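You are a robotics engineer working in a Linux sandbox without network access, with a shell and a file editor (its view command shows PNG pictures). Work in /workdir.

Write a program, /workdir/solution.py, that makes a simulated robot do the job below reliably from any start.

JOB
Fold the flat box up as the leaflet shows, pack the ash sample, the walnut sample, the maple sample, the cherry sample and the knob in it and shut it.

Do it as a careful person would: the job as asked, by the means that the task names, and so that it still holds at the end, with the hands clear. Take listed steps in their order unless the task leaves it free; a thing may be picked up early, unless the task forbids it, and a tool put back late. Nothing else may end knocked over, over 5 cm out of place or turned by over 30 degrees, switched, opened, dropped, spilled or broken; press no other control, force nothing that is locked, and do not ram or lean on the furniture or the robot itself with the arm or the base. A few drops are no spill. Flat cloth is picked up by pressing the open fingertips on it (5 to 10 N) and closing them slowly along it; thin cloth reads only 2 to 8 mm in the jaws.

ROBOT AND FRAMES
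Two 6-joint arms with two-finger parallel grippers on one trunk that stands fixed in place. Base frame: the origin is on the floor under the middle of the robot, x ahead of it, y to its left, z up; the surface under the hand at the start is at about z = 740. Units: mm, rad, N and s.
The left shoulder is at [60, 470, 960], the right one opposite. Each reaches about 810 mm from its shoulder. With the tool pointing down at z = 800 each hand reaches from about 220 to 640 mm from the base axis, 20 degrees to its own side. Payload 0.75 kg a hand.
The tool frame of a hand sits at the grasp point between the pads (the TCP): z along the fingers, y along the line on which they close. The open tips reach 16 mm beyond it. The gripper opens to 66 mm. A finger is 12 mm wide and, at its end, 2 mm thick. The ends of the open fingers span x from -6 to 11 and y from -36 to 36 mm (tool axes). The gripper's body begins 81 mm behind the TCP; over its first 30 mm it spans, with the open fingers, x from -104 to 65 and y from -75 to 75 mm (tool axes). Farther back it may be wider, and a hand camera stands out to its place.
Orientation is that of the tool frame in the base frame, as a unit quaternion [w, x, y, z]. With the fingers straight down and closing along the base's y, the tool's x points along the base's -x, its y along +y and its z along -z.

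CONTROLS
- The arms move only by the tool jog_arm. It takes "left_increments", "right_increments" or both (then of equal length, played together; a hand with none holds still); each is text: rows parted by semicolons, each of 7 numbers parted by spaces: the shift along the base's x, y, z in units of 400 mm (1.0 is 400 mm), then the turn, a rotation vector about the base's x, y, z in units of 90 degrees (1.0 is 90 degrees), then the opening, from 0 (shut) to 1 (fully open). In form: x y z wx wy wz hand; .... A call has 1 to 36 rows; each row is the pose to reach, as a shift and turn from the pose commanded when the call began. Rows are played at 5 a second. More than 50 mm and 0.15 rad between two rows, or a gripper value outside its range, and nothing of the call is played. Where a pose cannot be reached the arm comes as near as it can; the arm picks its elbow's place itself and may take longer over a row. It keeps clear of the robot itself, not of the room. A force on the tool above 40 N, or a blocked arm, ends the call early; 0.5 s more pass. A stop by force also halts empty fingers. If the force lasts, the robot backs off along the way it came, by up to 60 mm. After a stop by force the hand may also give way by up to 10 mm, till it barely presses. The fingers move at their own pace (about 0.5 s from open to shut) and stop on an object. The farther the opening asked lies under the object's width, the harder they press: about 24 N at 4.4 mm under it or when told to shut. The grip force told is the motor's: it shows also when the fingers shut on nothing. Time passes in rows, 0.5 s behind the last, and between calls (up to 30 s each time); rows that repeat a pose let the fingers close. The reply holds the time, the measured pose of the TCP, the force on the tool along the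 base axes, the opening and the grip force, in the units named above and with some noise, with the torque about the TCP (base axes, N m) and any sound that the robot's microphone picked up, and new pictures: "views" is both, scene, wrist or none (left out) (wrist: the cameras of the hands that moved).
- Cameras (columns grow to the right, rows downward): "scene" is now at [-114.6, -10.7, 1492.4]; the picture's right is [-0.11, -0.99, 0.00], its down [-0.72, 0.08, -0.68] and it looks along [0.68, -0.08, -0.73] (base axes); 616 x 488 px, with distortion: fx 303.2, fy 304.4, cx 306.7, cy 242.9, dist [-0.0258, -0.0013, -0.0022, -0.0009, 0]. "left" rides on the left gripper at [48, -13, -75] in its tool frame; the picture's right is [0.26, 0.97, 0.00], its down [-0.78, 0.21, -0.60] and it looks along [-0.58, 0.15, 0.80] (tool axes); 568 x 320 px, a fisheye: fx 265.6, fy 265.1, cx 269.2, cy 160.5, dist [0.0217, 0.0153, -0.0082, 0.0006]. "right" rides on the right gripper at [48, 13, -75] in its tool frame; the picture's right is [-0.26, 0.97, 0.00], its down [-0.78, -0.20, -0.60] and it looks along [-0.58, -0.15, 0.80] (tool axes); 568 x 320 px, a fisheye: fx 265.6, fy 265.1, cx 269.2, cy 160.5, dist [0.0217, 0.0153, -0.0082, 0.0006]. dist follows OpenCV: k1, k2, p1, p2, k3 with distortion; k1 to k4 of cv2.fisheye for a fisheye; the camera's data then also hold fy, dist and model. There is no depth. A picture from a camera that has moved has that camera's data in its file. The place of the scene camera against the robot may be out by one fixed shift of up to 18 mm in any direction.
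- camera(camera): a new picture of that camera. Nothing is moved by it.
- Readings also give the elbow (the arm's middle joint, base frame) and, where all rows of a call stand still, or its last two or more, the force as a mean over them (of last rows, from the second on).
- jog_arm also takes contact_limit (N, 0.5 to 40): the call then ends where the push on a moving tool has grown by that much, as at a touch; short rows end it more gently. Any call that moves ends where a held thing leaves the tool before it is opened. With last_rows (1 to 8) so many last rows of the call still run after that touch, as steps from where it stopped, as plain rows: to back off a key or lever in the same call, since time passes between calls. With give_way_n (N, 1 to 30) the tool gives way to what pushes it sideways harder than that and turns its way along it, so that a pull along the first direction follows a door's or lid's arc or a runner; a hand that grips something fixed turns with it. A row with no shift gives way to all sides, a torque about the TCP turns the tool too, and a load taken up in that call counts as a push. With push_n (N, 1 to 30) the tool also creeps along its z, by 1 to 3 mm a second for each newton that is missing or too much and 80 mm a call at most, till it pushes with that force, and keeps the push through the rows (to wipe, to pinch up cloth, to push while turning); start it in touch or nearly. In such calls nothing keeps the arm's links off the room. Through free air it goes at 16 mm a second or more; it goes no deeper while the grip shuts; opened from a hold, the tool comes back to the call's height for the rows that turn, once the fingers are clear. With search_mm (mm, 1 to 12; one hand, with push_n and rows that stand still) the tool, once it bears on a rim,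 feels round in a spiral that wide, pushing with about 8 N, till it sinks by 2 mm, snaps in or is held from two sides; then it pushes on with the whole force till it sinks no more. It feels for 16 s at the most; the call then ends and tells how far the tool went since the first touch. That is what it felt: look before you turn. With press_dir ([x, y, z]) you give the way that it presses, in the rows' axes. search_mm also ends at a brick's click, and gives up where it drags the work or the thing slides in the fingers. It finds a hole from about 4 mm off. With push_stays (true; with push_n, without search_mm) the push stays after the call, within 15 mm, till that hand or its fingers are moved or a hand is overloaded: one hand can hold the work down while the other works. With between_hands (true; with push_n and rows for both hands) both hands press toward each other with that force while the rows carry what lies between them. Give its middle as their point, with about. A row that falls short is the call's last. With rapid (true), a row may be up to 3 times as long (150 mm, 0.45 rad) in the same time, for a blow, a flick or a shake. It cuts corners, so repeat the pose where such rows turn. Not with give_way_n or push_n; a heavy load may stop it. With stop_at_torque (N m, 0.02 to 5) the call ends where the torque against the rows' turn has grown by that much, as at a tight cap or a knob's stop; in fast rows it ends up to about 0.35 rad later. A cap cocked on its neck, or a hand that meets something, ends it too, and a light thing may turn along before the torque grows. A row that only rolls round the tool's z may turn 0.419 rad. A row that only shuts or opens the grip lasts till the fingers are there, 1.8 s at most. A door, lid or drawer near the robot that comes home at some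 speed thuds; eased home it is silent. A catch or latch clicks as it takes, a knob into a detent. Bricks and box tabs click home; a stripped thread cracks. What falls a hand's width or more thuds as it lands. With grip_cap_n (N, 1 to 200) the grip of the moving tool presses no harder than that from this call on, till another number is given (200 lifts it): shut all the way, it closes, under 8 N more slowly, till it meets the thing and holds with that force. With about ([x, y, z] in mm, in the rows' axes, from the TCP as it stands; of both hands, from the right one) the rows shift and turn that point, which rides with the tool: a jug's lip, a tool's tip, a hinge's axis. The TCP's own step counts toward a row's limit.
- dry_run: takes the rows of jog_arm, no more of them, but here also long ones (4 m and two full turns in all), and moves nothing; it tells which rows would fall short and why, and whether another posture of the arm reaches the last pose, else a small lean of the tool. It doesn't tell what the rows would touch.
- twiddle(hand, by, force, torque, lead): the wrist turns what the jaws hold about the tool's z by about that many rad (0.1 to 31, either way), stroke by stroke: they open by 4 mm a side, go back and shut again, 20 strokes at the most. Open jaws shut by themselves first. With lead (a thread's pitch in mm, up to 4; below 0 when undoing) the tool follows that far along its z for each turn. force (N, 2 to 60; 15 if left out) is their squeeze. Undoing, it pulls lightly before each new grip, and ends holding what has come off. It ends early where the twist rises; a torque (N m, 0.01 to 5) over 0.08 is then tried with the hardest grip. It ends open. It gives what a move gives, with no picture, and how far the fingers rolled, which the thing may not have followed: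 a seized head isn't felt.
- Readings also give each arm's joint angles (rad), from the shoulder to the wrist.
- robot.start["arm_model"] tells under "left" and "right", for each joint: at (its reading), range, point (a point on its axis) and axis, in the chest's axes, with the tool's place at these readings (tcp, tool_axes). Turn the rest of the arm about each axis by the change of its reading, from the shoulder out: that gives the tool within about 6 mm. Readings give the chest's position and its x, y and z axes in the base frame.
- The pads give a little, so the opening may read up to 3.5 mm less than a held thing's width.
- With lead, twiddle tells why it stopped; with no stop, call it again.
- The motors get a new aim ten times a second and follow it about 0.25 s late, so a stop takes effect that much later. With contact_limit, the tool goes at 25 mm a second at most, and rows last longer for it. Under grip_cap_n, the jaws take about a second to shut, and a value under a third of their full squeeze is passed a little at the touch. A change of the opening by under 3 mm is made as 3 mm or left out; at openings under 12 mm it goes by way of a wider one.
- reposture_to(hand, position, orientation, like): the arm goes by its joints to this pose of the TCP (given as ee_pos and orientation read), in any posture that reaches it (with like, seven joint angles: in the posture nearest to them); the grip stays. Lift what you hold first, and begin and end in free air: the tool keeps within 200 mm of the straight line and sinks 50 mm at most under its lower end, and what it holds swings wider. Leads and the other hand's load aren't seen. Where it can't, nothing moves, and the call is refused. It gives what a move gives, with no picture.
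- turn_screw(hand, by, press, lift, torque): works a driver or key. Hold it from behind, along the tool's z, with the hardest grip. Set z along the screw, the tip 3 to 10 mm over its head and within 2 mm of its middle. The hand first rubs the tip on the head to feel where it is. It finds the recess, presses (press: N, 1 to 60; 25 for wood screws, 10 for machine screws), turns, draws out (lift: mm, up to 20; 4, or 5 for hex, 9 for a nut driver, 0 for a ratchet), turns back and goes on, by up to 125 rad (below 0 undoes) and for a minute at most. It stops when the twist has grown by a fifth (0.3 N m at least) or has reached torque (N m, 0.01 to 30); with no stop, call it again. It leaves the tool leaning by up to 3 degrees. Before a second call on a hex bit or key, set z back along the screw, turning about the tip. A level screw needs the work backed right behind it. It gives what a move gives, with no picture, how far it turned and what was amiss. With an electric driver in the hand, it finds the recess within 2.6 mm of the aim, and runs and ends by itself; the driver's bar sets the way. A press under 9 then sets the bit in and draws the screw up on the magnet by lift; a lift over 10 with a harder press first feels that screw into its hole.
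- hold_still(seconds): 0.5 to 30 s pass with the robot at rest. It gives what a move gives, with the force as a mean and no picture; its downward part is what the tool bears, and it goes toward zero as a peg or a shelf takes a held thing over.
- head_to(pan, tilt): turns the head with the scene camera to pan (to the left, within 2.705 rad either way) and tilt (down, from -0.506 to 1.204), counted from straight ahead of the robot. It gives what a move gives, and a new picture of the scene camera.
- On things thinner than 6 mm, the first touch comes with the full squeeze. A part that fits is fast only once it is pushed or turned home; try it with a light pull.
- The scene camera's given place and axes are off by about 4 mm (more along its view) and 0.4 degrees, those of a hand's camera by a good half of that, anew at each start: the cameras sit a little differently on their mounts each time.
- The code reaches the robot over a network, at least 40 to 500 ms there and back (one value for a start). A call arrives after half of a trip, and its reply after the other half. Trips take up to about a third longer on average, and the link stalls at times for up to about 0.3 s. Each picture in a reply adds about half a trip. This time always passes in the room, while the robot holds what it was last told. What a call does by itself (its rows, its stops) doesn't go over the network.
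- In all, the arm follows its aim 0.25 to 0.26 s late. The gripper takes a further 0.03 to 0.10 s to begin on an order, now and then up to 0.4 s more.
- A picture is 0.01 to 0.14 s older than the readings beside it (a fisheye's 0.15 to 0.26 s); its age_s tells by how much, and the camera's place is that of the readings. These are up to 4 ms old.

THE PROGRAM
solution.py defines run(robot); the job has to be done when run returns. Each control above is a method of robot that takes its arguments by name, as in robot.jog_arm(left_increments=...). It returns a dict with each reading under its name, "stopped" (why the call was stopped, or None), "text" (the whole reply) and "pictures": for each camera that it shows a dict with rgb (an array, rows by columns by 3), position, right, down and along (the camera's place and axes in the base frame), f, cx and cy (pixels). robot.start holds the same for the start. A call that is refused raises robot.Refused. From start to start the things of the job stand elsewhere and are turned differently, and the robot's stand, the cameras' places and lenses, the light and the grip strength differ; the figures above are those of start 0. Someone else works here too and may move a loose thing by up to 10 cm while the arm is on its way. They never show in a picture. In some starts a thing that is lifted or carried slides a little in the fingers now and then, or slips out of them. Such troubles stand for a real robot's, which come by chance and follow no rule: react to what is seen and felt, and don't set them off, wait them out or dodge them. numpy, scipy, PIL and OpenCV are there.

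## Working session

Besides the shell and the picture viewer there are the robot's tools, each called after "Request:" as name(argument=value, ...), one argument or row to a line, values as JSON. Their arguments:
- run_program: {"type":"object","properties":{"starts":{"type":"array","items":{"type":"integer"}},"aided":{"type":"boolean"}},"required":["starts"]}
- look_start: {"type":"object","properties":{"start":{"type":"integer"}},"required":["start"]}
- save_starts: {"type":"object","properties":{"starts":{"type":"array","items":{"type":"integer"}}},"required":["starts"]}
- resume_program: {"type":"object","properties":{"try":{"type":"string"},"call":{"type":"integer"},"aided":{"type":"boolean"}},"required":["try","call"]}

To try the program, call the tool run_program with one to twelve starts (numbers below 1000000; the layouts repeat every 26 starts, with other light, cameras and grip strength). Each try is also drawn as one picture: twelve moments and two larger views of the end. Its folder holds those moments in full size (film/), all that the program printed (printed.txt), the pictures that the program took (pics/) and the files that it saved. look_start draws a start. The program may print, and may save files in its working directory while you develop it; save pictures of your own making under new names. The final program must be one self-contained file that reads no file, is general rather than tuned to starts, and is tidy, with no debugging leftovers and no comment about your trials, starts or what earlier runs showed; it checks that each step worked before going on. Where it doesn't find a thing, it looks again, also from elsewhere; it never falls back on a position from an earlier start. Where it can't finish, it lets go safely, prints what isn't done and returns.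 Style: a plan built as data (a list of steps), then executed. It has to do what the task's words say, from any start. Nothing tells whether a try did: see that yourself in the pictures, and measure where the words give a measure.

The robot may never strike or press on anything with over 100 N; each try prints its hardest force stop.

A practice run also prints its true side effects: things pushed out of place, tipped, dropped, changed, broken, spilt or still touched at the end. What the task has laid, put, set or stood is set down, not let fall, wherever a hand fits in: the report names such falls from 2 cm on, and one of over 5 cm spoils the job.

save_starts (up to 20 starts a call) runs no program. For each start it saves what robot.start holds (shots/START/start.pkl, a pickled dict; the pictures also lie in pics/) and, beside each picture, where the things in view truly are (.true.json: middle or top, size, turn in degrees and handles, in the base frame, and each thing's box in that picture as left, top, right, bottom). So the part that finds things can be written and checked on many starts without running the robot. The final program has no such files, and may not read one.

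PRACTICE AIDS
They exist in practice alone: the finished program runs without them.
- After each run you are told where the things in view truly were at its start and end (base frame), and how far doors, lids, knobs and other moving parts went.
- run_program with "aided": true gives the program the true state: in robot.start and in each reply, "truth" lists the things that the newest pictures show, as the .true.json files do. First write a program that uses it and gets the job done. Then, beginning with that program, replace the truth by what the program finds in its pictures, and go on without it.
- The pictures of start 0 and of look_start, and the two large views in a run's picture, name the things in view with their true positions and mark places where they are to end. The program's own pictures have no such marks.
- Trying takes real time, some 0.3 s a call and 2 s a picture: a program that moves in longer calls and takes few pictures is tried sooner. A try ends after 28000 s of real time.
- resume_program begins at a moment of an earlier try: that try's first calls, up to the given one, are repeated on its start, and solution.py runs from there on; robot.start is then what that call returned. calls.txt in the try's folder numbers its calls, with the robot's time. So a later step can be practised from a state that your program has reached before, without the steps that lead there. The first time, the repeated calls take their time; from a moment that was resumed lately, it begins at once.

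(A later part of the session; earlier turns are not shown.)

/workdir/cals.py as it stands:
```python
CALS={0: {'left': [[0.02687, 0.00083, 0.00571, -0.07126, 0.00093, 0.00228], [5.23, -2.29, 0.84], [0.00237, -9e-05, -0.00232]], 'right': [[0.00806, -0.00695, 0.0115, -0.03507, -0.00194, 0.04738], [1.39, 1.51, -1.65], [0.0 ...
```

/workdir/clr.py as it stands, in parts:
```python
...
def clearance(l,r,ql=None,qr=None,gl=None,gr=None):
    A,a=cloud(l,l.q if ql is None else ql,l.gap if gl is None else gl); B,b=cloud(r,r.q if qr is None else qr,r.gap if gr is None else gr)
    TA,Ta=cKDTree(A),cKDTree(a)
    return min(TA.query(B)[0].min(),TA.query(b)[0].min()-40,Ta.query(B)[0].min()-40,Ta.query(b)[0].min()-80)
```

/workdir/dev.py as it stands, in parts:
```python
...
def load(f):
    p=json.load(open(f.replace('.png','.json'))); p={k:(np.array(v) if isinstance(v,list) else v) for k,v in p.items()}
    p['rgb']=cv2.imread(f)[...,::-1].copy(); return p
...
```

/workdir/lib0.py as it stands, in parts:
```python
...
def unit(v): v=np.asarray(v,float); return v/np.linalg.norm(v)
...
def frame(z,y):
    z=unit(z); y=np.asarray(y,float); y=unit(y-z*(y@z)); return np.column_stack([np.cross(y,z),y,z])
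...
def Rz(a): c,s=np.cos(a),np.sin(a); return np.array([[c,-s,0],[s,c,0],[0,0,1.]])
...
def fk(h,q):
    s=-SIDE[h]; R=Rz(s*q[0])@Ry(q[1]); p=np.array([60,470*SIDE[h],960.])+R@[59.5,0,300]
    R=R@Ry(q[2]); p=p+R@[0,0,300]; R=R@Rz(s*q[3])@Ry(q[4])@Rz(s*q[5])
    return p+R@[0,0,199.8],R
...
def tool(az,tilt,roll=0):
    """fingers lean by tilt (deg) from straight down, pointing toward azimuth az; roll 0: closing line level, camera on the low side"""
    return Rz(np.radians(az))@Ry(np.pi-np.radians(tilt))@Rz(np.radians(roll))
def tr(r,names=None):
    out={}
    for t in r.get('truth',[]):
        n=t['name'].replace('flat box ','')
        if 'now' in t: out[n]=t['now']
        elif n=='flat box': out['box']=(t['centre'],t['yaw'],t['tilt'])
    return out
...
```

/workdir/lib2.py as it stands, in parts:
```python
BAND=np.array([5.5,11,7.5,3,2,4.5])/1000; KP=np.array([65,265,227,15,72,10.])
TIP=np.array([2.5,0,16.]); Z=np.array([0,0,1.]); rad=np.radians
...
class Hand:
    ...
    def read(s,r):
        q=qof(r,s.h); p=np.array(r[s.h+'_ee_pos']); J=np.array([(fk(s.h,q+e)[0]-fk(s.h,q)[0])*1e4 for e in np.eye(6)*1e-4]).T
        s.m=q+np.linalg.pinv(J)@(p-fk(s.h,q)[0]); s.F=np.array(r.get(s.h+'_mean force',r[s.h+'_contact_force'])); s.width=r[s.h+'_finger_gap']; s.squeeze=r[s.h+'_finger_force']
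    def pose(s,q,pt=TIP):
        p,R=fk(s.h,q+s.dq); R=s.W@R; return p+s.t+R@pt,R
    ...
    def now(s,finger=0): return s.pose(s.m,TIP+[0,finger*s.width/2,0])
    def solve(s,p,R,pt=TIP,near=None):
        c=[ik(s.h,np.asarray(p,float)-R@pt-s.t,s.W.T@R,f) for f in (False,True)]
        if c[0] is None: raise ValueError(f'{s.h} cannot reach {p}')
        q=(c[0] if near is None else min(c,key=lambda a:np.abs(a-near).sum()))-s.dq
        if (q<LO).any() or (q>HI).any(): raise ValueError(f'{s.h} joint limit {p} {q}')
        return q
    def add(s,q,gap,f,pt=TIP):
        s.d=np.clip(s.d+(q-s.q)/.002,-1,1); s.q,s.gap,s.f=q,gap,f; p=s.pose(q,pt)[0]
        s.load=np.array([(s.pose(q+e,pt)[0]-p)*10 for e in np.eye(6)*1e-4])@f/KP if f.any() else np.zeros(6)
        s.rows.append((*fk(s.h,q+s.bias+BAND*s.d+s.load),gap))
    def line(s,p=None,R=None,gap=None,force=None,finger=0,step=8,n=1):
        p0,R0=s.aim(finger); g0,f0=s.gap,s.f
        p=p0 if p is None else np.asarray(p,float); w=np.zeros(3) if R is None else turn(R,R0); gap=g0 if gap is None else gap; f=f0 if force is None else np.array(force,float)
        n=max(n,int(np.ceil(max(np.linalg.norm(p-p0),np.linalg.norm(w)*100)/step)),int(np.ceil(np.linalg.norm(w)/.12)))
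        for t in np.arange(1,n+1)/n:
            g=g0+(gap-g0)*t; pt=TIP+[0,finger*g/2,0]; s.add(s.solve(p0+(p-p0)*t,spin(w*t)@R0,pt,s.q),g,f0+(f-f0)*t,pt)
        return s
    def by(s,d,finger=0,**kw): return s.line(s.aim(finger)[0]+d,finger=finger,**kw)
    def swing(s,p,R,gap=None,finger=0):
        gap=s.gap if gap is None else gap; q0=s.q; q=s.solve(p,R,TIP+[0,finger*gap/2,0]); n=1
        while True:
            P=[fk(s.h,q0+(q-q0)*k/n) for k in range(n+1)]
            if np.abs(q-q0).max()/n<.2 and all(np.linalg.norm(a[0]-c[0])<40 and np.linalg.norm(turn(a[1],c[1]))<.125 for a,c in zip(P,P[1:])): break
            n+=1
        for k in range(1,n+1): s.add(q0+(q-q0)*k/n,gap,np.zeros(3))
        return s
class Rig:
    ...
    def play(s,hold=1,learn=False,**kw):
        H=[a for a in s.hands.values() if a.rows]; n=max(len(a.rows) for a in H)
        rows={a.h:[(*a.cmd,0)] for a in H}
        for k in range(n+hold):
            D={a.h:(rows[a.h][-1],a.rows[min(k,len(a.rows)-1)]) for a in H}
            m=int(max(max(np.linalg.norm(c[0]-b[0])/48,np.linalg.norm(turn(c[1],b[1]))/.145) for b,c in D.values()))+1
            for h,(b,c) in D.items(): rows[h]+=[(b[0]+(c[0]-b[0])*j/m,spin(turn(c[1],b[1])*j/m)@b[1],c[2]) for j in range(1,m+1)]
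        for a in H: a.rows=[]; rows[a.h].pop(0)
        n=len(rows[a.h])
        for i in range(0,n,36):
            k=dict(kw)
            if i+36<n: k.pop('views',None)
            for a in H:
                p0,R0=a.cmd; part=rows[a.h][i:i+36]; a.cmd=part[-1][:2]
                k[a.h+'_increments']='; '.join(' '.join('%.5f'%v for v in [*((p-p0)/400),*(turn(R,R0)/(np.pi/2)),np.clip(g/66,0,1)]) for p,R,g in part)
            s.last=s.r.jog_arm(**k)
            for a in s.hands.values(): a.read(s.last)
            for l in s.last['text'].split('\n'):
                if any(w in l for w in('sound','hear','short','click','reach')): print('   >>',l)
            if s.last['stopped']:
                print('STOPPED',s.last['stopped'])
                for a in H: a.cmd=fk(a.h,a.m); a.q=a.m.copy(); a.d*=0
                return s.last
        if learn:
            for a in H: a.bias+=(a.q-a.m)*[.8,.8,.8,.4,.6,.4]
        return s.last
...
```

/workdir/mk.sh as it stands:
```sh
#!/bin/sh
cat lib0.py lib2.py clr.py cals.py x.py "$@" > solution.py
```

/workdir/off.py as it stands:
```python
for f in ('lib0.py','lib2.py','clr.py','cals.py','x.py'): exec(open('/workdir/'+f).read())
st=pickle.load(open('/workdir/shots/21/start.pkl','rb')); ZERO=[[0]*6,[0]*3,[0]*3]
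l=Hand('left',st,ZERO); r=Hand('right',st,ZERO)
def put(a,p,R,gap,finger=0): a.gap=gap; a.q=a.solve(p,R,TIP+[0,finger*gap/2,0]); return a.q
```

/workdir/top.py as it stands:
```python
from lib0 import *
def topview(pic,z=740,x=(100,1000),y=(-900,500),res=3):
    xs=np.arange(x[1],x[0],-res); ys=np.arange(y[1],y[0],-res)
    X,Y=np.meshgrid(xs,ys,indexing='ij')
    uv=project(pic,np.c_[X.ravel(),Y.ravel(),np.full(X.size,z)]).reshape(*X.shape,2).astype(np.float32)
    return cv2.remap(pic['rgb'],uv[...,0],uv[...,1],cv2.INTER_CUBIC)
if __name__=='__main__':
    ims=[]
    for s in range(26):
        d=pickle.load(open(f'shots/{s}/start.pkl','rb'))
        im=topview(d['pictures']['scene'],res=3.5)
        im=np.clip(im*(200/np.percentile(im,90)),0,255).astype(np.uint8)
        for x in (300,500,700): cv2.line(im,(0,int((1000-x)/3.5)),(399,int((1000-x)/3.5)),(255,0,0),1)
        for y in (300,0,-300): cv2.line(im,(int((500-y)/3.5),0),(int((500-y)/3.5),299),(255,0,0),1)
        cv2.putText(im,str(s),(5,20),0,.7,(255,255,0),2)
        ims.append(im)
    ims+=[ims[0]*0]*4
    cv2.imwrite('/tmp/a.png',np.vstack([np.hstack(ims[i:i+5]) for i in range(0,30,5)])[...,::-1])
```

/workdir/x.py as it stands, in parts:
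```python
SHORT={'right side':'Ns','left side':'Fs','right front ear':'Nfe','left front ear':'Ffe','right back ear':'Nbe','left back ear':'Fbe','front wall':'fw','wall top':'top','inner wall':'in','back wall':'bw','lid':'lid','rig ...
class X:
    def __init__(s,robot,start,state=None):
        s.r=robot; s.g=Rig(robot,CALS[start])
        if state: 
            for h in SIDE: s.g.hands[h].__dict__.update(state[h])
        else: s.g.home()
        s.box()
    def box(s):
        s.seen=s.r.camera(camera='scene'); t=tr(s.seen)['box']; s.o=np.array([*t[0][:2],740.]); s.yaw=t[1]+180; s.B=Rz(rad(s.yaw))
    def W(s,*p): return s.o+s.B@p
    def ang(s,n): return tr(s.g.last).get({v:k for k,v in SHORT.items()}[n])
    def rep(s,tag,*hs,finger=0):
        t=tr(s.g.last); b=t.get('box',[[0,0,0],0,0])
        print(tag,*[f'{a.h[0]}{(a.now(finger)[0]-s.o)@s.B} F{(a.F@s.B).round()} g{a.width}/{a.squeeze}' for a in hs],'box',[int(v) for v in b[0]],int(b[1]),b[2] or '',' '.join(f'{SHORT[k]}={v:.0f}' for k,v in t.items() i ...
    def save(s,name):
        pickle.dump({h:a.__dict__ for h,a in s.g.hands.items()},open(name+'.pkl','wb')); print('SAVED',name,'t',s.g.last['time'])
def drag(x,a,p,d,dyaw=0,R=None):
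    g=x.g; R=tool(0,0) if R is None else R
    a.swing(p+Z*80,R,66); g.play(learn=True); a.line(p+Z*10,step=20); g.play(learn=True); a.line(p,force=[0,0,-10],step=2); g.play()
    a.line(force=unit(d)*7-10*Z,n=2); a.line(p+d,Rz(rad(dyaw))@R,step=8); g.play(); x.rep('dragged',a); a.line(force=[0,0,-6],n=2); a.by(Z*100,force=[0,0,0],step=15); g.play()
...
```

Request:
run_program(
  starts=[21],
  aided=true,
)

```text
start 21: the program ran to its end; ended at 104 s after 61 calls; force stops 0; side effects: sample box is still touched; picture: runs/016_start21/film.png
truly, at the start (base frame, mm): flat box middle [431.0, -215.0, 741.0], turned -179.0 degrees; ash sample middle [331.0, 35.0, 749.0], turned -56.0 degrees; flat box inside top [432.0, -216.0, 743.0], turned -179.0 degrees; walnut sample middle [426.0, 51.0, 749.0], turned -94.0 degrees; maple sample middle [598.0, 55.0, 749.0], turned -74.0 degrees; cherry sample middle [415.0, 126.0, 749.0], turned -91.0 degrees; knob middle [515.0, 127.0, 754.0], turned -86.0 degrees; flat box right front ear middle [313.0, -98.0, 741.0], turned to -0.0 degrees (shut 90.0, open 0.0); flat box front wall middle [430.0, -97.0, 741.0], turned to -0.0 degrees (shut 90.0, open 0.0); flat box wall top middle [430.0, -68.0, 741.0], turned to -0.0 degrees (shut 90.0, open 0.0); flat box right side middle [314.0, -216.0, 741.0], turned to 0.0 degrees (shut 90.0, open 0.0); flat box inner wall middle [429.0, -40.0, 741.0], turned to -0.0 degrees (shut 90.0, open 0.0); flat box left front ear middle [547.0, -96.0, 741.0], turned to -0.0 degrees (shut 90.0, open 0.0); flat box right back ear middle [316.0, -333.0, 741.0], turned to 0.0 degrees (shut 90.0, open 0.0); flat box left side middle [549.0, -213.0, 741.0], turned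 to 0.0 degrees (shut 90.0, open 0.0); flat box back wall middle [433.0, -332.0, 741.0], turned to -0.0 degrees (shut 90.0, open 0.0)
truly, at the end (base frame, mm): flat box middle [434.0, -60.0, 741.0], turned -177.0 degrees; ash sample middle [302.0, 127.0, 749.0], turned -31.0 degrees; flat box inside top [434.0, -61.0, 743.0], turned -177.0 degrees; walnut sample middle [419.0, 164.0, 749.0], turned -90.0 degrees; maple sample middle [606.0, 57.0, 749.0], turned -82.0 degrees; cherry sample middle [417.0, 212.0, 749.0], turned -90.0 degrees; knob middle [523.0, 134.0, 754.0], turned -93.0 degrees; flat box right side middle [317.0, -66.0, 743.0], turned to 4.3 degrees (shut 90.0, open 0.0); flat box front wall middle [428.0, 57.0, 742.0], turned to 0.3 degrees (shut 90.0, open 0.0); flat box left side middle [551.0, -54.0, 742.0], turned to 0.0 degrees (shut 90.0, open 0.0); flat box right front ear middle [311.0, 52.0, 744.0], turned to 0.3 degrees (shut 90.0, open 0.0); flat box wall top middle [426.0, 86.0, 742.0], turned to 0.3 degrees (shut 90.0, open 0.0); flat box right back ear middle [323.0, -182.0, 743.0], turned to 0.1 degrees (shut 90.0, open 0.0); flat box back wall middle [440.0, -177.0, 741.0], turned to 0.0 degrees (shut 90.0, open 0.0); flat box left front ear middle [545.0, 64.0, 742.0], turned to 0.4 degrees (shut 90.0, open 0.0); flat box inner wall middle [425.0, 115.0, 742.0], turned to 0.3 degrees (shut 90.0, open 0.0)
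truly, parts that move: flat box right front ear turns from 90 (shut) to 0 (open) degrees: -0 at the start, -0 to 0.3 on the way, 0.3 at the end; flat box front wall turns from 90 (shut) to 0 (open) degrees: -0 at the start, -0 to 0.3 on the way, 0.3 at the end; flat box wall top turns from 90 (shut) to 0 (open) degrees: -0 at the start, -0 to 0.3 on the way, 0.3 at the end; flat box right side turns from 90 (shut) to 0 (open) degrees: 0 at the start, 0 to 20.1 on the way, 4.3 at the end; flat box inner wall turns from 90 (shut) to 0 (open) degrees: -0 at the start, -0 to 0.3 on the way, 0.3 at the end; flat box left front ear turns from 90 (shut) to 0 (open) degrees: -0 at the start, -0 to 0.4 on the way, 0.4 at the end; flat box right back ear turns from 90 (shut) to 0 (open) degrees: 0 at the start, 0 to 0.1 on the way, 0.1 at the end; flat box left side turns from 90 (shut) to 0 (open) degrees: 0 at the start, 0 to 0 on the way, 0 at the end
  -5.   7.] g66.0/0.1 box [421, -64, 741] -180  
lift4 r[-142.3    0.3    0.6] F[-8. -0. -3.] g66.0/0.1 box [421, -64, 741] -180  
lift8 r[-141.9    0.1    2.8] F[-8.  1. -4.] g66.0/0.4 box [421, -64, 741] -180  Ns=3
lift14 r[-141.6    0.3    7.1] F[-7.  2. -5.] g66.0/0.8 box [421, -64, 741] -180  Ns=8
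lift22 r[-117.3   -8.7   18. ] F[ 0. -0. -3.] g66.0/0.0 box [421, -64, 741] -180  
free r[-142.2   -1.4   25.5] F[ 2.  3. -2.] g66.0/0.1 box [421, -64, 741] -180  
clear 49.94613462402767
table r[-147.8   -1.7   -0. ] F[-0. -3. 10.] g65.6/0.1 box [421, -64, 741] -180  
edge8 r[-133.8   -2.     0.3] F[-14.  -2.   6.] g66.0/0.6 box [429, -61, 741] -178  
unload r[-133.8   -2.1    0.2] F[-10.  -3.   4.] g66.0/0.3 box [429, -61, 741] -178  
lift4 r[-133.9   -2.1    0.8] F[-9.  1. -3.] g66.0/0.1 box [429, -61, 741] -178  
lift8 r[-133.7   -2.2    4.3] F[-8.  2. -4.] g66.0/0.3 box [429, -61, 741] -178  Ns=4
lift14 r[-107.6  -14.8   14.3] F[-2.  1. -3.] g66.0/0.1 box [429, -61, 741] -178  
free r[-147.6   -0.5   25.5] F[ 2.  4. -2.] g66.0/0.1 box [429, -61, 741] -178  
clear 24.167234060273234
table r[-154.9    1.4   -0.7] F[-1. -1. 14.] g66.0/0.0 box [429, -61, 741] -178  
edge4 r[-142.1   -1.9   -0.3] F[-10.  -3.   9.] g66.0/0.3 box [429, -61, 741] -178  
unload r[-141.9   -1.7   -0.4] F[-6. -3.  3.] g66.0/0.3 box [429, -61, 741] -178  
lift4 r[-142.1   -2.     0.6] F[-3.  1. -2.] g66.0/0.0 box [429, -61, 741] -178  Ns=1
lift8 r[-142.    -2.3    2. ] F[-3.  2. -3.] g66.0/0.0 box [429, -61, 741] -178  Ns=3
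lift14 r[-131.6   -7.2   10.3] F[-1.  0. -2.] g66.0/0.1 box [429, -61, 741] -178  
free r[-156.    2.   24.] F[ 2.  5. -2.] g66.0/0.0 box [429, -61, 741] -178  
clear 24.167234060273234
table r[-156.8    0.6   -0.6] F[-1. -1. 11.] g66.0/0.0 box [429, -61, 741] -178  
edge8 r[-137.8   -5.8   -0.4] F[-17.  -3.   8.] g66.0/0.2 box [433, -60, 741] -177  
unload r[-137.7   -6.    -0.5] F[-13.  -5.   2.] g66.0/0.2 box [433, -60, 741] -177  
lift4 r[-137.7   -6.1   -0.1] F[-8.  2. -3.] g66.0/0.2 box [433, -60, 741] -177  Ns=1
lift8 r[-137.7   -6.2    1.3] F[-9.  2. -4.] g66.0/0.4 box [434, -60, 741] -177  Ns=3
lift14 r[-137.2   -6.1    5.4] F[-8.  3. -4.] g66.0/0.5 box [434, -60, 741] -177  Ns=7
lift22 r[-136.5   -6.1   10.5] F[-7.  3. -6.] g66.0/0.5 box [434, -60, 741] -177  Ns=13
lift32 r[-134.6   -6.6   16.5] F[-7.  3. -6.] g66.0/0.1 box [434, -60, 741] -177  Ns=20
free r[-151.5   -0.9   25.3] F[ 3.  4. -2.] g66.0/0.0 box [434, -60, 741] -177  Ns=4
SAVED s2 t 103.1
```

```bash
cd /workdir
python3 - <<'E'
exec(open('/workdir/off.py').read())
from top import topview
ims=[]
for s in range(0,26,2):
    d=pickle.load(open(f'shots/{s}/start.pkl','rb'))
    im=topview(d['pictures']['scene'],x=(150,900),y=(50,700),res=2.5)
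    im=np.clip(im*(200/np.percentile(im,90)),0,255).astype(np.uint8)
    for x in (300,600): cv2.line(im,(0,int((900-x)/2.5)),(399,int((900-x)/2.5)),(255,0,0),1)
    for y in (280,350): cv2.line(im,(int((700-y)/2.5),0),(int((700-y)/2.5),299),(255,0,0),1)
    cv2.putText(im,str(s),(5,20),0,.7,(255,255,0),2); ims.append(im)
ims+=[ims[0]*0]*2
cv2.imwrite('/tmp/a.png',np.vstack([np.hstack(ims[i:i+5]) for i in range(0,15,5)])[...,::-1])
for s in range(26):
    T={t['name']:t for t in json.load(open(f'shots/{s}/pics/000_scene.true.json'))['things']}; out=[]
    for n in ('ash sample','walnut sample','maple sample','cherry sample','knob'):
        if n not in T: continue
        p=np.array([*T[n]['centre'][:2],745.]); az=T[n]['yaw']+90 if n!='knob' else np.degrees(np.arctan2(p[1]-470,p[0]-60)); best=None
        for t in range(0,46,5):
            try: put(l,p,tool(az,t,0),66)
            except ValueError: continue
            if l.q[2]>.45: best=t; break
        out.append(best)
    print(s,out,end='; ')
E
```

```text
0 [0, 5, 35, 0, 0]; 1 [0, 0, 25, 0, 0]; 2 [0, 0, None, 0, 5]; 3 [0, 0, 25, 0, 0]; 4 [0, 10, None, 0, 0]; 5 [0, 0, 30, 0, 0]; 6 [0, 0, None, 0, 0]; 7 [0, 0, 15, 0, 0]; 8 [0, 0, 25, 0, 10]; 9 [0, 0, 25, 5, 0]; 10 [0, 0, 20, 0, 0]; 11 [0, 0, 30, 0, 10]; 12 [0, 0, None, 0, 15]; 13 [0, 0, None, 0, 0]; 14 [0, 0, 35, 0, 5]; 15 [0, 0, None, 0, 0]; 16 [0, 0, 25, 0, 5]; 17 [0, 0, None, 0, 15]; 18 [0, 5, None, 0, 5]; 19 [0, 5, None, 0, 5]; 20 [0, 0, None, 0, 5]; 21 [0, 0, None, 0, 0]; 22 [0, 0, 25, 0, 0]; 23 [0, 5, 45, 0, 5]; 24 [0, 5, 25, 0, 25]; 25 [0, 0, 20, 0, 0]; 
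```

View /tmp/a.png

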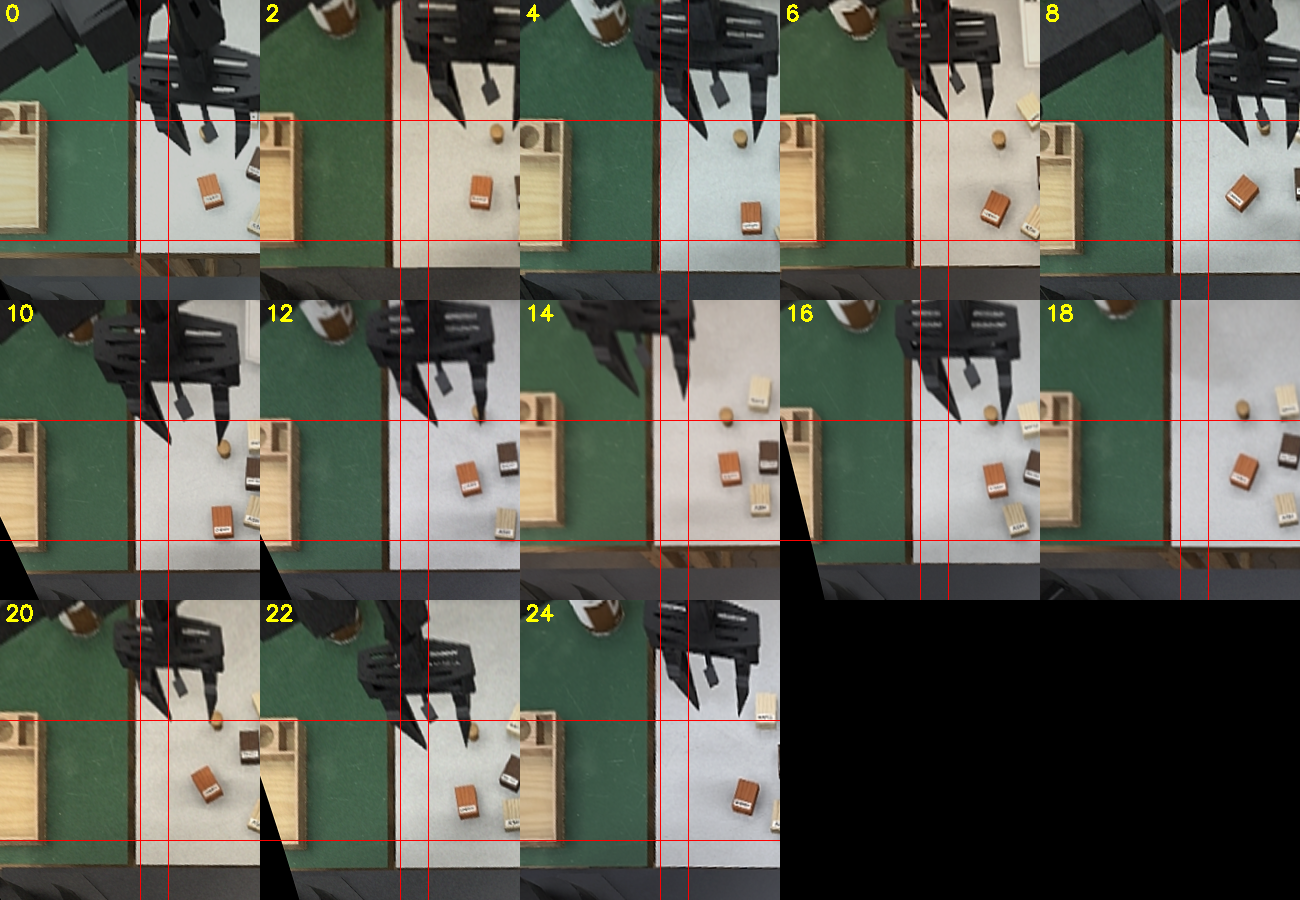

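```bash
cd /workdir && python3 - <<'E'
s=open('lib2.py').read()
s=s.replace("    def solve(s,","""    def felt(s,finger=0):
        pt=TIP+[0,finger*s.gap/2,0]; p=s.pose(s.q,pt)[0]; J=np.array([(s.pose(s.q+e,pt)[0]-p)*1e4 for e in np.eye(6)*1e-4])
        return s.f+np.linalg.solve(J.T@(J/KP[:,None])/1000,p-s.pose(s.m,pt)[0])
    def solve(s,""")
s=s.replace("s.rows.append((*fk(s.h,q+s.bias+BAND*s.d+s.load),gap))","s.rows.append((*fk(s.h,q+s.bias+BAND*s.d+s.load),gap,q))")
s=s.replace("        rows={a.h:[(*a.cmd,0)] for a in H}\n","""        rows={a.h:[(*a.cmd,0)] for a in H}
        at=lambda a,k:a.rows[min(k,len(a.rows)-1)] if a.rows else (0,0,a.gap,a.q)
        c=min(clearance(s.left,s.right,at(s.left,k)[3],at(s.right,k)[3],at(s.left,k)[2],at(s.right,k)[2]) for k in {*range(0,n,2),n-1})
        if c<15: print('   !! clearance',round(c))
""")
open('lib2.py','w').write(s)
s=open('x.py').read()
s=s[:s.index("def drag(")]
s=s.replace("""s.seen=s.r.camera(camera='scene'); t=tr(s.seen)['box']; s.o=np.array([*t[0][:2],740.]); s.yaw=t[1]+180; s.B=Rz(rad(s.yaw))""",
"""s.seen=s.r.camera(camera='scene'); s.locate(s.seen)
    def locate(s,reply):
        T={t['name']:t for t in reply['truth']}; t=T['flat box']; o=np.array(t['centre'][:2]); y=rad(t['yaw']+180)
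        M=[((0,0),o)]+[(PIV[SHORT[k[9:]]],np.array(v['pivot'][:2])) for k,v in T.items() if k[9:] in SHORT and SHORT[k[9:]] in PIV and all(abs(T.get('flat box '+n,{'now':99})['now'])<3 for n in UP.get(SHORT[k[9:]],[]))]
        A=np.array([[1,0,-(Rz(y)@[*p,0])[1]] for p,_ in M]+[[0,1,(Rz(y)@[*p,0])[0]] for p,_ in M]+[[0,0,60]]); e=np.array([c-o-(Rz(y)@[*p,0])[:2] for p,c in M]); d=np.linalg.lstsq(A,np.r_[e[:,0],e[:,1],0],rcond=None)[0]
        s.o=np.array([*(o+d[:2]),740.]); s.yaw=(np.degrees(y+d[2])+180)%360-180; s.B=Rz(rad(s.yaw))
    def item(s,n): return [t for t in s.r.camera(camera='scene')['truth'] if t['name'].startswith(n)][0]""")
s=s.replace("class X:","PIV={'Ns':(-91.5,0),'Fs':(91.5,0),'fw':(0,91.5),'bw':(0,-91.5),'lid':(0,-142.8),'flap':(0,-316)}; UP={'lid':['back wall'],'flap':['back wall','lid']}\nclass X:")
s+='''
def reach(a,p,az,roll=0,tilts=range(0,46,5)):
    for t in tilts:
        try:
            if a.solve(p,tool(az,t,roll))[2]>.45: return t
        except ValueError: pass
def land(g,a,p,R,gap,finger=0,up=70):
    a.swing(p+Z*up,R,gap,finger); g.play(learn=True); a.line(p+Z*12,finger=finger,step=20); g.play(learn=True); a.line(p+Z*4,finger=finger,step=4); g.play(learn=True)
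def slide(x,a,p,R,q,R2,gap=66,f=10):
    g=x.g; land(g,a,p,R,gap); a.line(p,step=2); a.line(force=[0,0,-f],n=2); a.line(force=unit(q-p)*f*.4-f*Z,n=2); a.line(q,R2,step=10); g.play()
    for k in range(3):
        if np.linalg.norm((a.now()[0]-q)[:2])<3: break
        a.line(force=[*a.felt()[:2],-f],n=2); g.play()
    a.line(np.r_[a.now()[0][:2],q[2]],force=[0,0,-5],n=2); a.by(Z*70,force=[0,0,0],step=15); g.play()
def park(x):
    g=x.g; l=g.left
    for n,sx in (('cherry',330),('knob',400),('ash',468),('walnut',538),('maple',605)):
        for k in range(2):
            t=x.item(n); p=np.array([*t['centre'][:2],745.]); ra=np.degrees(np.arctan2(p[1]-470,p[0]-60)); az=ra if n=='knob' else t['yaw']+90; tilt=reach(l,p,az,tilts=range(0,16,5))
            if tilt is not None: break
            p[2]=758; tl=reach(l,p,ra); q=np.array([520,200,758.]); slide(x,l,p,tool(ra,tl),q,tool(np.clip(ra-az-45,-90,0),tl),25,8); l.swing((330,330,950),tool(0,0)); g.play()
        w=34 if n=='knob' else 48
        land(g,l,p,tool(az,tilt),66); l.line(p,step=3); l.line(gap=w-6,n=3); g.play(2); l.by(Z*32); q=np.array([sx,305,745.]); l.line(q+Z*32,tool(-90,tilt),step=25); g.play(learn=True)
        l.line(q+Z*6); g.play(learn=True); l.line(q,step=2); l.line(gap=w+10,n=3); g.play(); l.by(Z*70,step=20); l.swing((330,330,900),tool(-45,0)); g.play()
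'''
open('x.py','w').write(s)
E
cat > e8.py <<'E'
def run(robot):
    x=X(robot,21); g=x.g; r=g.right; l=g.left
    park(x); x.box()
    p=x.W(0,-150,3); slide(x,r,p,tool(0,0),np.array([425,50-150,743.]),tool(-x.yaw,0)); r.swing((380,-400,900),tool(0,0)); g.play(); x.box(); print(x.o,x.yaw)
    x.save('s1')
E
./mk.sh e8.py
```

```text
(no output)
```

Request:
run_program(
  starts=[21],
  aided=true,
)

```text
start 21: the program ran to its end; ended at 149 s after 66 calls; force stops 0; side effects: none; picture: runs/017_start21/film.png
truly, at the start (base frame, mm): flat box middle [431.0, -215.0, 741.0], turned -179.0 degrees; ash sample middle [331.0, 35.0, 749.0], turned -56.0 degrees; flat box inside top [432.0, -216.0, 743.0], turned -179.0 degrees; walnut sample middle [426.0, 51.0, 749.0], turned -94.0 degrees; maple sample middle [598.0, 55.0, 749.0], turned -74.0 degrees; cherry sample middle [415.0, 126.0, 749.0], turned -91.0 degrees; knob middle [515.0, 127.0, 754.0], turned -86.0 degrees; flat box right front ear middle [313.0, -98.0, 741.0], turned to -0.0 degrees (shut 90.0, open 0.0); flat box front wall middle [430.0, -97.0, 741.0], turned to -0.0 degrees (shut 90.0, open 0.0); flat box wall top middle [430.0, -68.0, 741.0], turned to -0.0 degrees (shut 90.0, open 0.0); flat box right side middle [314.0, -216.0, 741.0], turned to 0.0 degrees (shut 90.0, open 0.0); flat box inner wall middle [429.0, -40.0, 741.0], turned to -0.0 degrees (shut 90.0, open 0.0); flat box left front ear middle [547.0, -96.0, 741.0], turned to -0.0 degrees (shut 90.0, open 0.0); flat box right back ear middle [316.0, -333.0, 741.0], turned to 0.0 degrees (shut 90.0, open 0.0); flat box left side middle [549.0, -213.0, 741.0], turned to 0.0 degrees (shut 90.0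, open 0.0); flat box back wall middle [433.0, -332.0, 741.0], turned to -0.0 degrees (shut 90.0, open 0.0)
truly, at the end (base frame, mm): flat box middle [428.0, 41.0, 742.0], turned 180.0 degrees; ash sample middle [472.0, 310.0, 749.0], turned -180.0 degrees; flat box inside top [428.0, 39.0, 743.0], turned 180.0 degrees; walnut sample middle [541.0, 305.0, 749.0], turned 179.0 degrees; maple sample middle [607.0, 306.0, 749.0], turned 179.0 degrees; cherry sample middle [333.0, 308.0, 749.0], turned 179.0 degrees; knob middle [404.0, 305.0, 754.0], turned -139.0 degrees; flat box lid flap middle [426.0, -296.0, 742.0], turned to 0.0 degrees (shut 90.0, open 0.0); flat box inner wall middle [429.0, 215.0, 742.0], turned to 0.0 degrees (shut 90.0, open 0.0); flat box wall top middle [429.0, 187.0, 741.0], turned to 0.0 degrees (shut 90.0, open 0.0); flat box right front ear middle [312.0, 159.0, 742.0], turned to 0.0 degrees (shut 90.0, open 0.0); flat box front wall middle [429.0, 158.0, 742.0], turned to -0.0 degrees (shut 90.0, open 0.0); flat box lid middle [427.0, -188.0, 741.0], turned to -0.0 degrees (shut 90.0, open 0.0); flat box right lid wing middle [320.0, -191.0, 742.0], turned to 0.1 degrees (shut 90.0, open 0.0); flat box left lid wing middle [533.0, -192.0, 742.0], turned to 0.1 degrees (shut 90.0, open 0.0); flat box left front ear middle [546.0, 158.0, 742.0], turned to 0.0 degrees (shut 90.0, open 0.0)
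truly, parts that move: flat box right front ear turns from 90 (shut) to 0 (open) degrees: -0 at the start, -0 to -0 on the way, 0 at the end; flat box front wall turns from 90 (shut) to 0 (open) degrees: -0 at the start, -0 to -0 on the way, -0 at the end; flat box wall top turns from 90 (shut) to 0 (open) degrees: -0 at the start, -0 to -0 on the way, 0 at the end; flat box right side turns from 90 (shut) to 0 (open) degrees: 0 at the start, 0 to 0 on the way, 0 at the end; flat box inner wall turns from 90 (shut) to 0 (open) degrees: -0 at the start, -0 to -0 on the way, 0 at the end; flat box left front ear turns from 90 (shut) to 0 (open) degrees: -0 at the start, -0 to -0 on the way, 0 at the end; flat box right back ear turns from 90 (shut) to 0 (open) degrees: 0 at the start, 0 to 0 on the way, 0 at the end; flat box left side turns from 90 (shut) to 0 (open) degrees: 0 at the start, 0 to 0 on the way, 0 at the end
[428.2  40.8 740. ] -0.33666065118700317
SAVED s1 t 148.6
```

```bash
cd /workdir && tail -4 runs/017_start21/calls.txt | cut -c1-200; ls runs/017_start21; cat > mkr.py <<'E'
import sys,pickle,glob,re,base64
# mkr.py run state files... : builds solution.py that starts from a saved state
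run=glob.glob(f'runs/{sys.argv[1]}_*')[0]; st=open(f'{run}/{sys.argv[2]}.pkl','rb').read()
src=''.join(open(f).read() for f in ['lib0.py','lib2.py','clr.py','cals.py','x.py','fold.py']+sys.argv[3:])
open('solution.py','w').write(src+f'\nimport base64\nSTATE=pickle.loads(base64.b64decode({base64.b64encode(st)!r}))\n')
print(run,[l for l in open(run+'/printed.txt') if l.startswith('SAVED')])
E
cat > fold.py <<'E'
def lean(n,side,tilt,over=0,roll=1):
    """closing along n, body leaning along side by tilt; over: the pushing face overhangs"""
    z=-Z*np.cos(rad(tilt))-side*np.sin(rad(tilt)); b=rad(over); return frame(z*np.cos(b)+n*np.sin(b),roll*(n*np.cos(b)-z*np.sin(b)))
def low(R): return 5*abs(R[2,0])
def hold(g,a,p,R,f=20,gap=66):
    p=p+Z*(low(R)+abs(R[2,1])*gap/2); land(g,a,p,R,gap); a.line(p,step=2); a.line(force=[0,0,-f],n=3); g.play()
class Crease:
    def __init__(s,x,name,H,n,L,a,R,b,T=.5):
        s.x,s.name,s.H,s.n,s.L,s.a,s.b,s.T=x,name,x.W(*H,1.5),x.B@[*n,0],L,a,b,T; s.R=R; s.F=int(np.sign(R[:,1]@s.n)); s.down=-b.f[2]
    def out(s,t): return s.n*np.cos(rad(t))+Z*np.sin(rad(t))
    def at(s,t,r,off=1.5): return s.H+r*s.out(t)-off*s.out(t+90)+Z*low(s.R)
    def rep(s,tag):
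        p=s.a.now(s.F)[0]-s.H-Z*low(s.R); s.x.rep(f'{tag} r{np.hypot(p@s.n,p[2]):.1f} ph{np.degrees(np.arctan2(p[2],p@s.n)):.1f} felt{(s.a.felt(s.F)@s.x.B).round()}',s.a,s.b,finger=s.F)
    def push(s,p,f,R=None,**kw):
        s.a.line(p,R,force=f,finger=s.F,**kw); s.b.line(force=-f*[1,1,0]-Z*s.down,n=len(s.a.rows))
    def lift(s,f=8,top=32):
        g,a,F=s.x.g,s.a,s.F; p=s.at(0,s.L+5)
        land(g,a,p,s.R,66,F); a.line(p,finger=F,step=2,force=[0,0,-4]); g.play(); s.rep('table')
        s.push(s.at(0,s.L),-s.n*(f+3)-4*Z,step=2); g.play(2); s.rep('edge')
        s.push(None,-s.n*f,n=2)
        for t in np.arange(3,top+1,3): s.push(s.at(t,s.L),-f*s.out(t)+s.out(t+90)*min(t/12,1)*s.torque(t)/s.L,step=3)
        g.play(2); s.rep('lift')
        s.push(s.at(top-10,s.L+10),0*Z,step=4); a.line(s.at(0,s.L+6)+Z*2,finger=F,step=8); g.play(); s.rep('free')
    def torque(s,t): return 1000*s.T*(.4*t+7.2)/43
    def bend(s,angles,grip=11):
        g,a,F=s.x.g,s.a,s.F; extra=np.zeros(2)
        for t in angles:
            r=s.L-np.interp(t,[45,90],[0,grip]); rad_f=np.interp(t,[40,70],[6,0]); off=np.interp(t,[0,40,90],[4,4,1.5])
            f=s.out(t+90)*(s.torque(t)/r*min(t/20,1)+extra[0])+s.out(t)*(extra[1]-rad_f)
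            s.push(s.at(t,r,off),f,step=4); g.play(); s.rep(f'bend{t}')
            d=a.felt(F)-f; extra+=[.7*d@s.out(t+90),.7*d@s.out(t)*(t>50)]
    def free(s,t0,t1):
        for t in np.linspace(t0,t1,6)[1:]: s.push(s.at(t,s.L-8,3),s.a.f*(.5 if t>t1 else 0),step=6)
        s.x.g.play(2); s.rep('free')
E
cat > e9.py <<'E'
def run(robot):
    x=X(robot,21,STATE); g=x.g; r=g.right; l=g.left; U,V=x.B[:,0],x.B[:,1]
    hold(g,r,x.W(10,-18,3),lean(U,-V,38,0,-1)); x.box()
    c=Crease(x,'Ns',(-91.5,18),(-1,0),51,l,lean(-U,V,38,0,-1),r)
    c.lift()
    if x.ang('Ns')<3: return
    c.bend([0,15,30,45,60,75,90]); c.free(90,30); c.bend([45,60,75,90])
    g.last=robot.hold_still(seconds=30); c.rep('held'); c.free(90,30)
    c.bend([45,60,75,90,105,120,135,150,160]); robot.camera(camera='left'); c.free(160,70)
    x.save('s2')
E
python3 - <<'E'
exec(open('/workdir/off.py').read()); exec(open('/workdir/fold.py').read()); np.set_printoptions(precision=2)
U,V=np.eye(3)[:2]; o=np.array([428,41,740.])
R=lean(U,-V,38,0,-1); print(R[:,0],put(r,o+[10,-18,6],R,66))
R=lean(-U,V,38,0,-1); F=np.sign(R[:,1]@-U)
for p in ([-147,18,3],[-92,18,43],[-52,18,18]): print(R[:,0],put(l,o+p,R,66,F),clearance(l,r))
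E
python3 mkr.py 017 s1 e9.py
```

```text
63 143.5 s jog_arm
64 145.9 s jog_arm
65 148.6 s jog_arm
66 148.8 s camera
calls.txt
film
film.png
pics
printed.txt
s1.pkl
solution.py
[ 0.   -0.79 -0.62] [ 0.76  0.94  1.24  0.83  0.64 -1.41]
[ 0.    0.79 -0.62] [ 0.83  0.62  1.98  1.52  0.43 -2.13] 48.464743733668016
[ 0.    0.79 -0.62] [ 0.74  0.59  1.82  1.12  0.53 -1.77] 34.10333067073755
[ 0.    0.79 -0.62] [ 0.68  0.71  1.67  1.07  0.58 -1.77] 16.90792545597687
runs/017_start21 ['SAVED s1 t 148.6\n']
```

```bash
cd /workdir && sed -i 's/x.W(10,-18,3)/x.W(10,-24,3)/; s/(-91.5,18)/(-91.5,22)/' e9.py && python3 mkr.py 017 s1 e9.py
```

```text
runs/017_start21 ['SAVED s1 t 148.6\n']
```

Request:
resume_program(
  try="runs/017_start21",
  call=65,
  aided=true,
)

```text
start 21: the program ran to its end; ended at 189 s after 15 calls; force stops 0; side effects: sample box is still touched; picture: runs/018_start21/film.png
truly, at the start (base frame, mm): flat box middle [431.0, -215.0, 741.0], turned -179.0 degrees; ash sample middle [331.0, 35.0, 749.0], turned -56.0 degrees; flat box inside top [432.0, -216.0, 743.0], turned -179.0 degrees; walnut sample middle [426.0, 51.0, 749.0], turned -94.0 degrees; maple sample middle [598.0, 55.0, 749.0], turned -74.0 degrees; cherry sample middle [415.0, 126.0, 749.0], turned -91.0 degrees; knob middle [515.0, 127.0, 754.0], turned -86.0 degrees; flat box right front ear middle [313.0, -98.0, 741.0], turned to -0.0 degrees (shut 90.0, open 0.0); flat box front wall middle [430.0, -97.0, 741.0], turned to -0.0 degrees (shut 90.0, open 0.0); flat box wall top middle [430.0, -68.0, 741.0], turned to -0.0 degrees (shut 90.0, open 0.0); flat box right side middle [314.0, -216.0, 741.0], turned to 0.0 degrees (shut 90.0,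 open 0.0); flat box inner wall middle [429.0, -40.0, 741.0], turned to -0.0 degrees (shut 90.0, open 0.0); flat box left front ear middle [547.0, -96.0, 741.0], turned to -0.0 degrees (shut 90.0, open 0.0); flat box right back ear middle [316.0, -333.0, 741.0], turned to 0.0 degrees (shut 90.0, open 0.0); flat box left side middle [549.0, -213.0, 741.0], turned to 0.0 degrees (shut 90.0, open 0.0); flat box back wall middle [433.0, -332.0, 741.0], turned to -0.0 degrees (shut 90.0, open 0.0)
truly, at the end (base frame, mm): flat box middle [427.0, 40.0, 741.0], turned 179.0 degrees; ash sample middle [472.0, 310.0, 749.0], turned -180.0 degrees; flat box inside top [427.0, 39.0, 743.0], turned 179.0 degrees; walnut sample middle [541.0, 305.0, 749.0], turned 179.0 degrees; maple sample middle [607.0, 306.0, 749.0], turned 179.0 degrees; cherry sample middle [333.0, 308.0, 749.0], turned 179.0 degrees; knob middle [404.0, 305.0, 754.0], turned -139.0 degrees; flat box right side middle [310.0, 42.0, 742.0], turned to 0.5 degrees (shut 90.0, open 0.0); flat box right front ear middle [311.0, 159.0, 742.0], turned to 0.0 degrees (shut 90.0, open 0.0); flat box back wall middle [426.0, -77.0, 742.0], turned to 0.1 degrees (shut 90.0, open 0.0); flat box left side middle [544.0, 39.0, 742.0], turned to 0.0 degrees (shut 90.0, open 0.0); flat box front wall middle [428.0, 158.0, 742.0], turned to 0.0 degrees (shut 90.0, open 0.0); flat box left back ear middle [543.0, -78.0, 742.0], turned to 0.0 degrees (shut 90.0, open 0.0); flat box right back ear middle [309.0, -75.0, 742.0], turned to 0.0 degrees (shut 90.0, open 0.0); flat box wall top middle [429.0, 187.0, 742.0], turned to 0.0 degrees (shut 90.0, open 0.0); flat box inner wall middle [429.0, 215.0, 742.0], turned to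 0.0 degrees (shut 90.0, open 0.0)
truly, parts that move: flat box right front ear turns from 90 (shut) to 0 (open) degrees: -0 at the start, -0 to -0 on the way, 0 at the end; flat box front wall turns from 90 (shut) to 0 (open) degrees: -0 at the start, -0 to -0 on the way, 0 at the end; flat box wall top turns from 90 (shut) to 0 (open) degrees: -0 at the start, -0 to -0 on the way, 0 at the end; flat box right side turns from 90 (shut) to 0 (open) degrees: 0 at the start, 0 to 0.5 on the way, 0.5 at the end; flat box inner wall turns from 90 (shut) to 0 (open) degrees: -0 at the start, -0 to -0 on the way, 0 at the end; flat box left front ear turns from 90 (shut) to 0 (open) degrees: -0 at the start, -0 to -0 on the way, 0 at the end; flat box right back ear turns from 90 (shut) to 0 (open) degrees: 0 at the start, 0 to 0 on the way, 0 at the end; flat box left side turns from 90 (shut) to 0 (open) degrees: 0 at the start, 0 to 0 on the way, 0 at the end
table r53.2 ph0.9 felt[-0. -1. -6.] l[-144.7   21.1    5.4] F[-4.  5. 12.] g65.2/0.0 r[ 42.8 -22.8   7.9] F[ 0.  2. 26.] g66.0/0.0 box [428, 41, 741] 180  
edge r52.4 ph2.1 felt[ 13.  -3. -10.] l[-143.8   20.6    6.5] F[-20.   6.  17.] g65.6/0.0 r[ 41.  -23.1   7.8] F[11.  2. 22.] g63.8/0.0 box [428, 41, 741] 180  
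lift r29.5 ph66.0 felt[ 2. -5. -4.] l[-103.5   36.2   31.6] F[-0.  0. -2.] g66.0/0.1 r[ 40.4 -23.2   7.7] F[ 8. -0. 26.] g64.8/0.0 box [427, 40, 741] 179  
free r54.6 ph2.7 felt[ 1. -5. -6.] l[-146.    24.7    7.1] F[-6.  5.  9.] g65.4/0.0 r[ 41.2 -22.6   8.1] F[-1.  3. 25.] g65.8/0.1 box [427, 40, 741] 179
```

```bash
cd /workdir && sed -i 's/return 5\*abs/return 6.5*abs/' fold.py && sed -i 's/lean(-U,V,38,0,-1)/lean(-U,V,38,-5,-1)/' e9.py && python3 mkr.py 017 s1 e9.py
```

```text
runs/017_start21 ['SAVED s1 t 148.6\n']
```

Request:
resume_program(
  try="runs/017_start21",
  call=65,
  aided=true,
)

```text
start 21: the program ran to its end; ended at 189 s after 15 calls; force stops 0; side effects: sample box is still touched; sample box right side is still touched; picture: runs/019_start21/film.png
truly, at the start (base frame, mm): flat box middle [431.0, -215.0, 741.0], turned -179.0 degrees; ash sample middle [331.0, 35.0, 749.0], turned -56.0 degrees; flat box inside top [432.0, -216.0, 743.0], turned -179.0 degrees; walnut sample middle [426.0, 51.0, 749.0], turned -94.0 degrees; maple sample middle [598.0, 55.0, 749.0], turned -74.0 degrees; cherry sample middle [415.0, 126.0, 749.0], turned -91.0 degrees; knob middle [515.0, 127.0, 754.0], turned -86.0 degrees; flat box right front ear middle [313.0, -98.0, 741.0], turned to -0.0 degrees (shut 90.0, open 0.0); flat box front wall middle [430.0, -97.0, 741.0], turned to -0.0 degrees (shut 90.0, open 0.0); flat box wall top middle [430.0, -68.0, 741.0], turned to -0.0 degrees (shut 90.0, open 0.0); flat box right side middle [314.0, -216.0, 741.0], turned to 0.0 degrees (shut 90.0, open 0.0); flat box inner wall middle [429.0, -40.0, 741.0], turned to -0.0 degrees (shut 90.0, open 0.0); flat box left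 front ear middle [547.0, -96.0, 741.0], turned to -0.0 degrees (shut 90.0, open 0.0); flat box right back ear middle [316.0, -333.0, 741.0], turned to 0.0 degrees (shut 90.0, open 0.0); flat box left side middle [549.0, -213.0, 741.0], turned to 0.0 degrees (shut 90.0, open 0.0); flat box back wall middle [433.0, -332.0, 741.0], turned to -0.0 degrees (shut 90.0, open 0.0)
truly, at the end (base frame, mm): flat box middle [426.0, 40.0, 741.0], turned 179.0 degrees; ash sample middle [472.0, 310.0, 749.0], turned -180.0 degrees; flat box inside top [426.0, 38.0, 743.0], turned 179.0 degrees; walnut sample middle [541.0, 305.0, 749.0], turned 179.0 degrees; maple sample middle [607.0, 306.0, 749.0], turned 179.0 degrees; cherry sample middle [333.0, 308.0, 749.0], turned 179.0 degrees; knob middle [404.0, 305.0, 754.0], turned -139.0 degrees; flat box right side middle [309.0, 41.0, 741.0], turned to -0.0 degrees (shut 90.0, open 0.0); flat box right front ear middle [311.0, 159.0, 742.0], turned to 0.0 degrees (shut 90.0, open 0.0); flat box back wall middle [425.0, -78.0, 742.0], turned to 0.0 degrees (shut 90.0, open 0.0); flat box left side middle [544.0, 38.0, 742.0], turned to 0.0 degrees (shut 90.0, open 0.0); flat box front wall middle [428.0, 157.0, 742.0], turned to 0.0 degrees (shut 90.0, open 0.0); flat box left back ear middle [542.0, -78.0, 742.0], turned to 0.0 degrees (shut 90.0, open 0.0); flat box right back ear middle [308.0, -76.0, 742.0], turned to 0.0 degrees (shut 90.0, open 0.0); flat box wall top middle [428.0, 186.0, 742.0], turned to 0.0 degrees (shut 90.0, open 0.0); flat box inner wall middle [429.0, 214.0, 742.0], turned to 0.0 degrees (shut 90.0, open 0.0)
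truly, parts that move: flat box right front ear turns from 90 (shut) to 0 (open) degrees: -0 at the start, -0 to -0 on the way, 0 at the end; flat box front wall turns from 90 (shut) to 0 (open) degrees: -0 at the start, -0 to -0 on the way, 0 at the end; flat box wall top turns from 90 (shut) to 0 (open) degrees: -0 at the start, -0 to -0 on the way, 0 at the end; flat box right side turns from 90 (shut) to 0 (open) degrees: 0 at the start, 0 to 0.1 on the way, -0 at the end; flat box inner wall turns from 90 (shut) to 0 (open) degrees: -0 at the start, -0 to -0 on the way, 0 at the end; flat box left front ear turns from 90 (shut) to 0 (open) degrees: -0 at the start, -0 to -0 on the way, 0 at the end; flat box right back ear turns from 90 (shut) to 0 (open) degrees: 0 at the start, 0 to 0 on the way, 0 at the end; flat box left side turns from 90 (shut) to 0 (open) degrees: 0 at the start, 0 to 0 on the way, 0 at the end
table r57.7 ph-0.6 felt[ 2. -3. -7.] l[-149.2   22.     4.9] F[-5.  9. 13.] g66.0/0.3 r[ 43.5 -23.1   8.3] F[ 1.  4. 25.] g65.8/0.0 box [428, 41, 741] 180  
edge r51.9 ph-0.7 felt[12. -2. -7.] l[-143.4   22.     4.9] F[-20.   7.  14.] g66.0/0.4 r[ 41.5 -23.5   8.4] F[11.  0. 22.] g63.6/0.0 box [428, 40, 741] 180  
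lift r29.3 ph67.8 felt[ 1. -5. -3.] l[-102.6   36.8   32.6] F[-0. -0. -2.] g66.0/0.1 r[ 40.3 -23.8   8. ] F[10.  2. 25.] g64.6/0.1 box [427, 40, 741] 179  
free r52.8 ph2.5 felt[ 0. -3. -4.] l[-144.3   23.8    7.8] F[-3.  4.  6.] g66.0/0.1 r[ 41.6 -23.4   8.3] F[-3.  2. 26.] g66.0/0.1 box [426, 40, 741] 179
```

```bash
cd /workdir && cat > e9.py <<'E'
def run(robot):
    x=X(robot,21,STATE); g=x.g; r=g.right; l=g.left; U,V=x.B[:,0],x.B[:,1]
    hold(g,r,x.W(10,-24,3),lean(U,-V,38,0,-1))
    for tilt,over in ((38,-5),(20,-5),(0,-5)):
        x.box()
        s=Crease(x,'Ns',(-91.5,22),(-1,0),51,l,lean(-U,V,tilt,over,-1),r); a,F=l,s.F; p=s.at(0,s.L+4); f=8
        def rep(t):
            p=a.now(F)[0]-s.H; print(t,'x %.1f z %.1f'%(p@s.n,p[2]+1.5-low(s.R)),a.F.round(),a.felt(F).round(),a.width,a.squeeze,x.ang('Ns'))
        land(g,a,p,s.R,66,F,40); a.line(p,finger=F,step=2,force=[0,0,-3]); g.play(); rep('table')
        s.push(s.at(0,s.L),-s.n*(f+3)-3*Z,step=2); g.play(2,views='wrist'); rep('edge')
        s.push(None,-s.n*f,n=2); g.play(2); rep('unload')
        for t in (1,2,3,4.5,6,8,10):
            s.push(s.at(t,s.L),-f*s.out(t)+s.out(t+90)*min(t/12,1)*s.torque(t)/s.L,step=3); g.play(1); rep(t)
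            if (a.now(F)[0]-s.H)@s.n<45: break
        s.push(s.at(20,s.L+10),0*Z,step=4); g.play()
E
python3 mkr.py 017 s1 e9.py
```

```text
runs/017_start21 ['SAVED s1 t 148.6\n']
```

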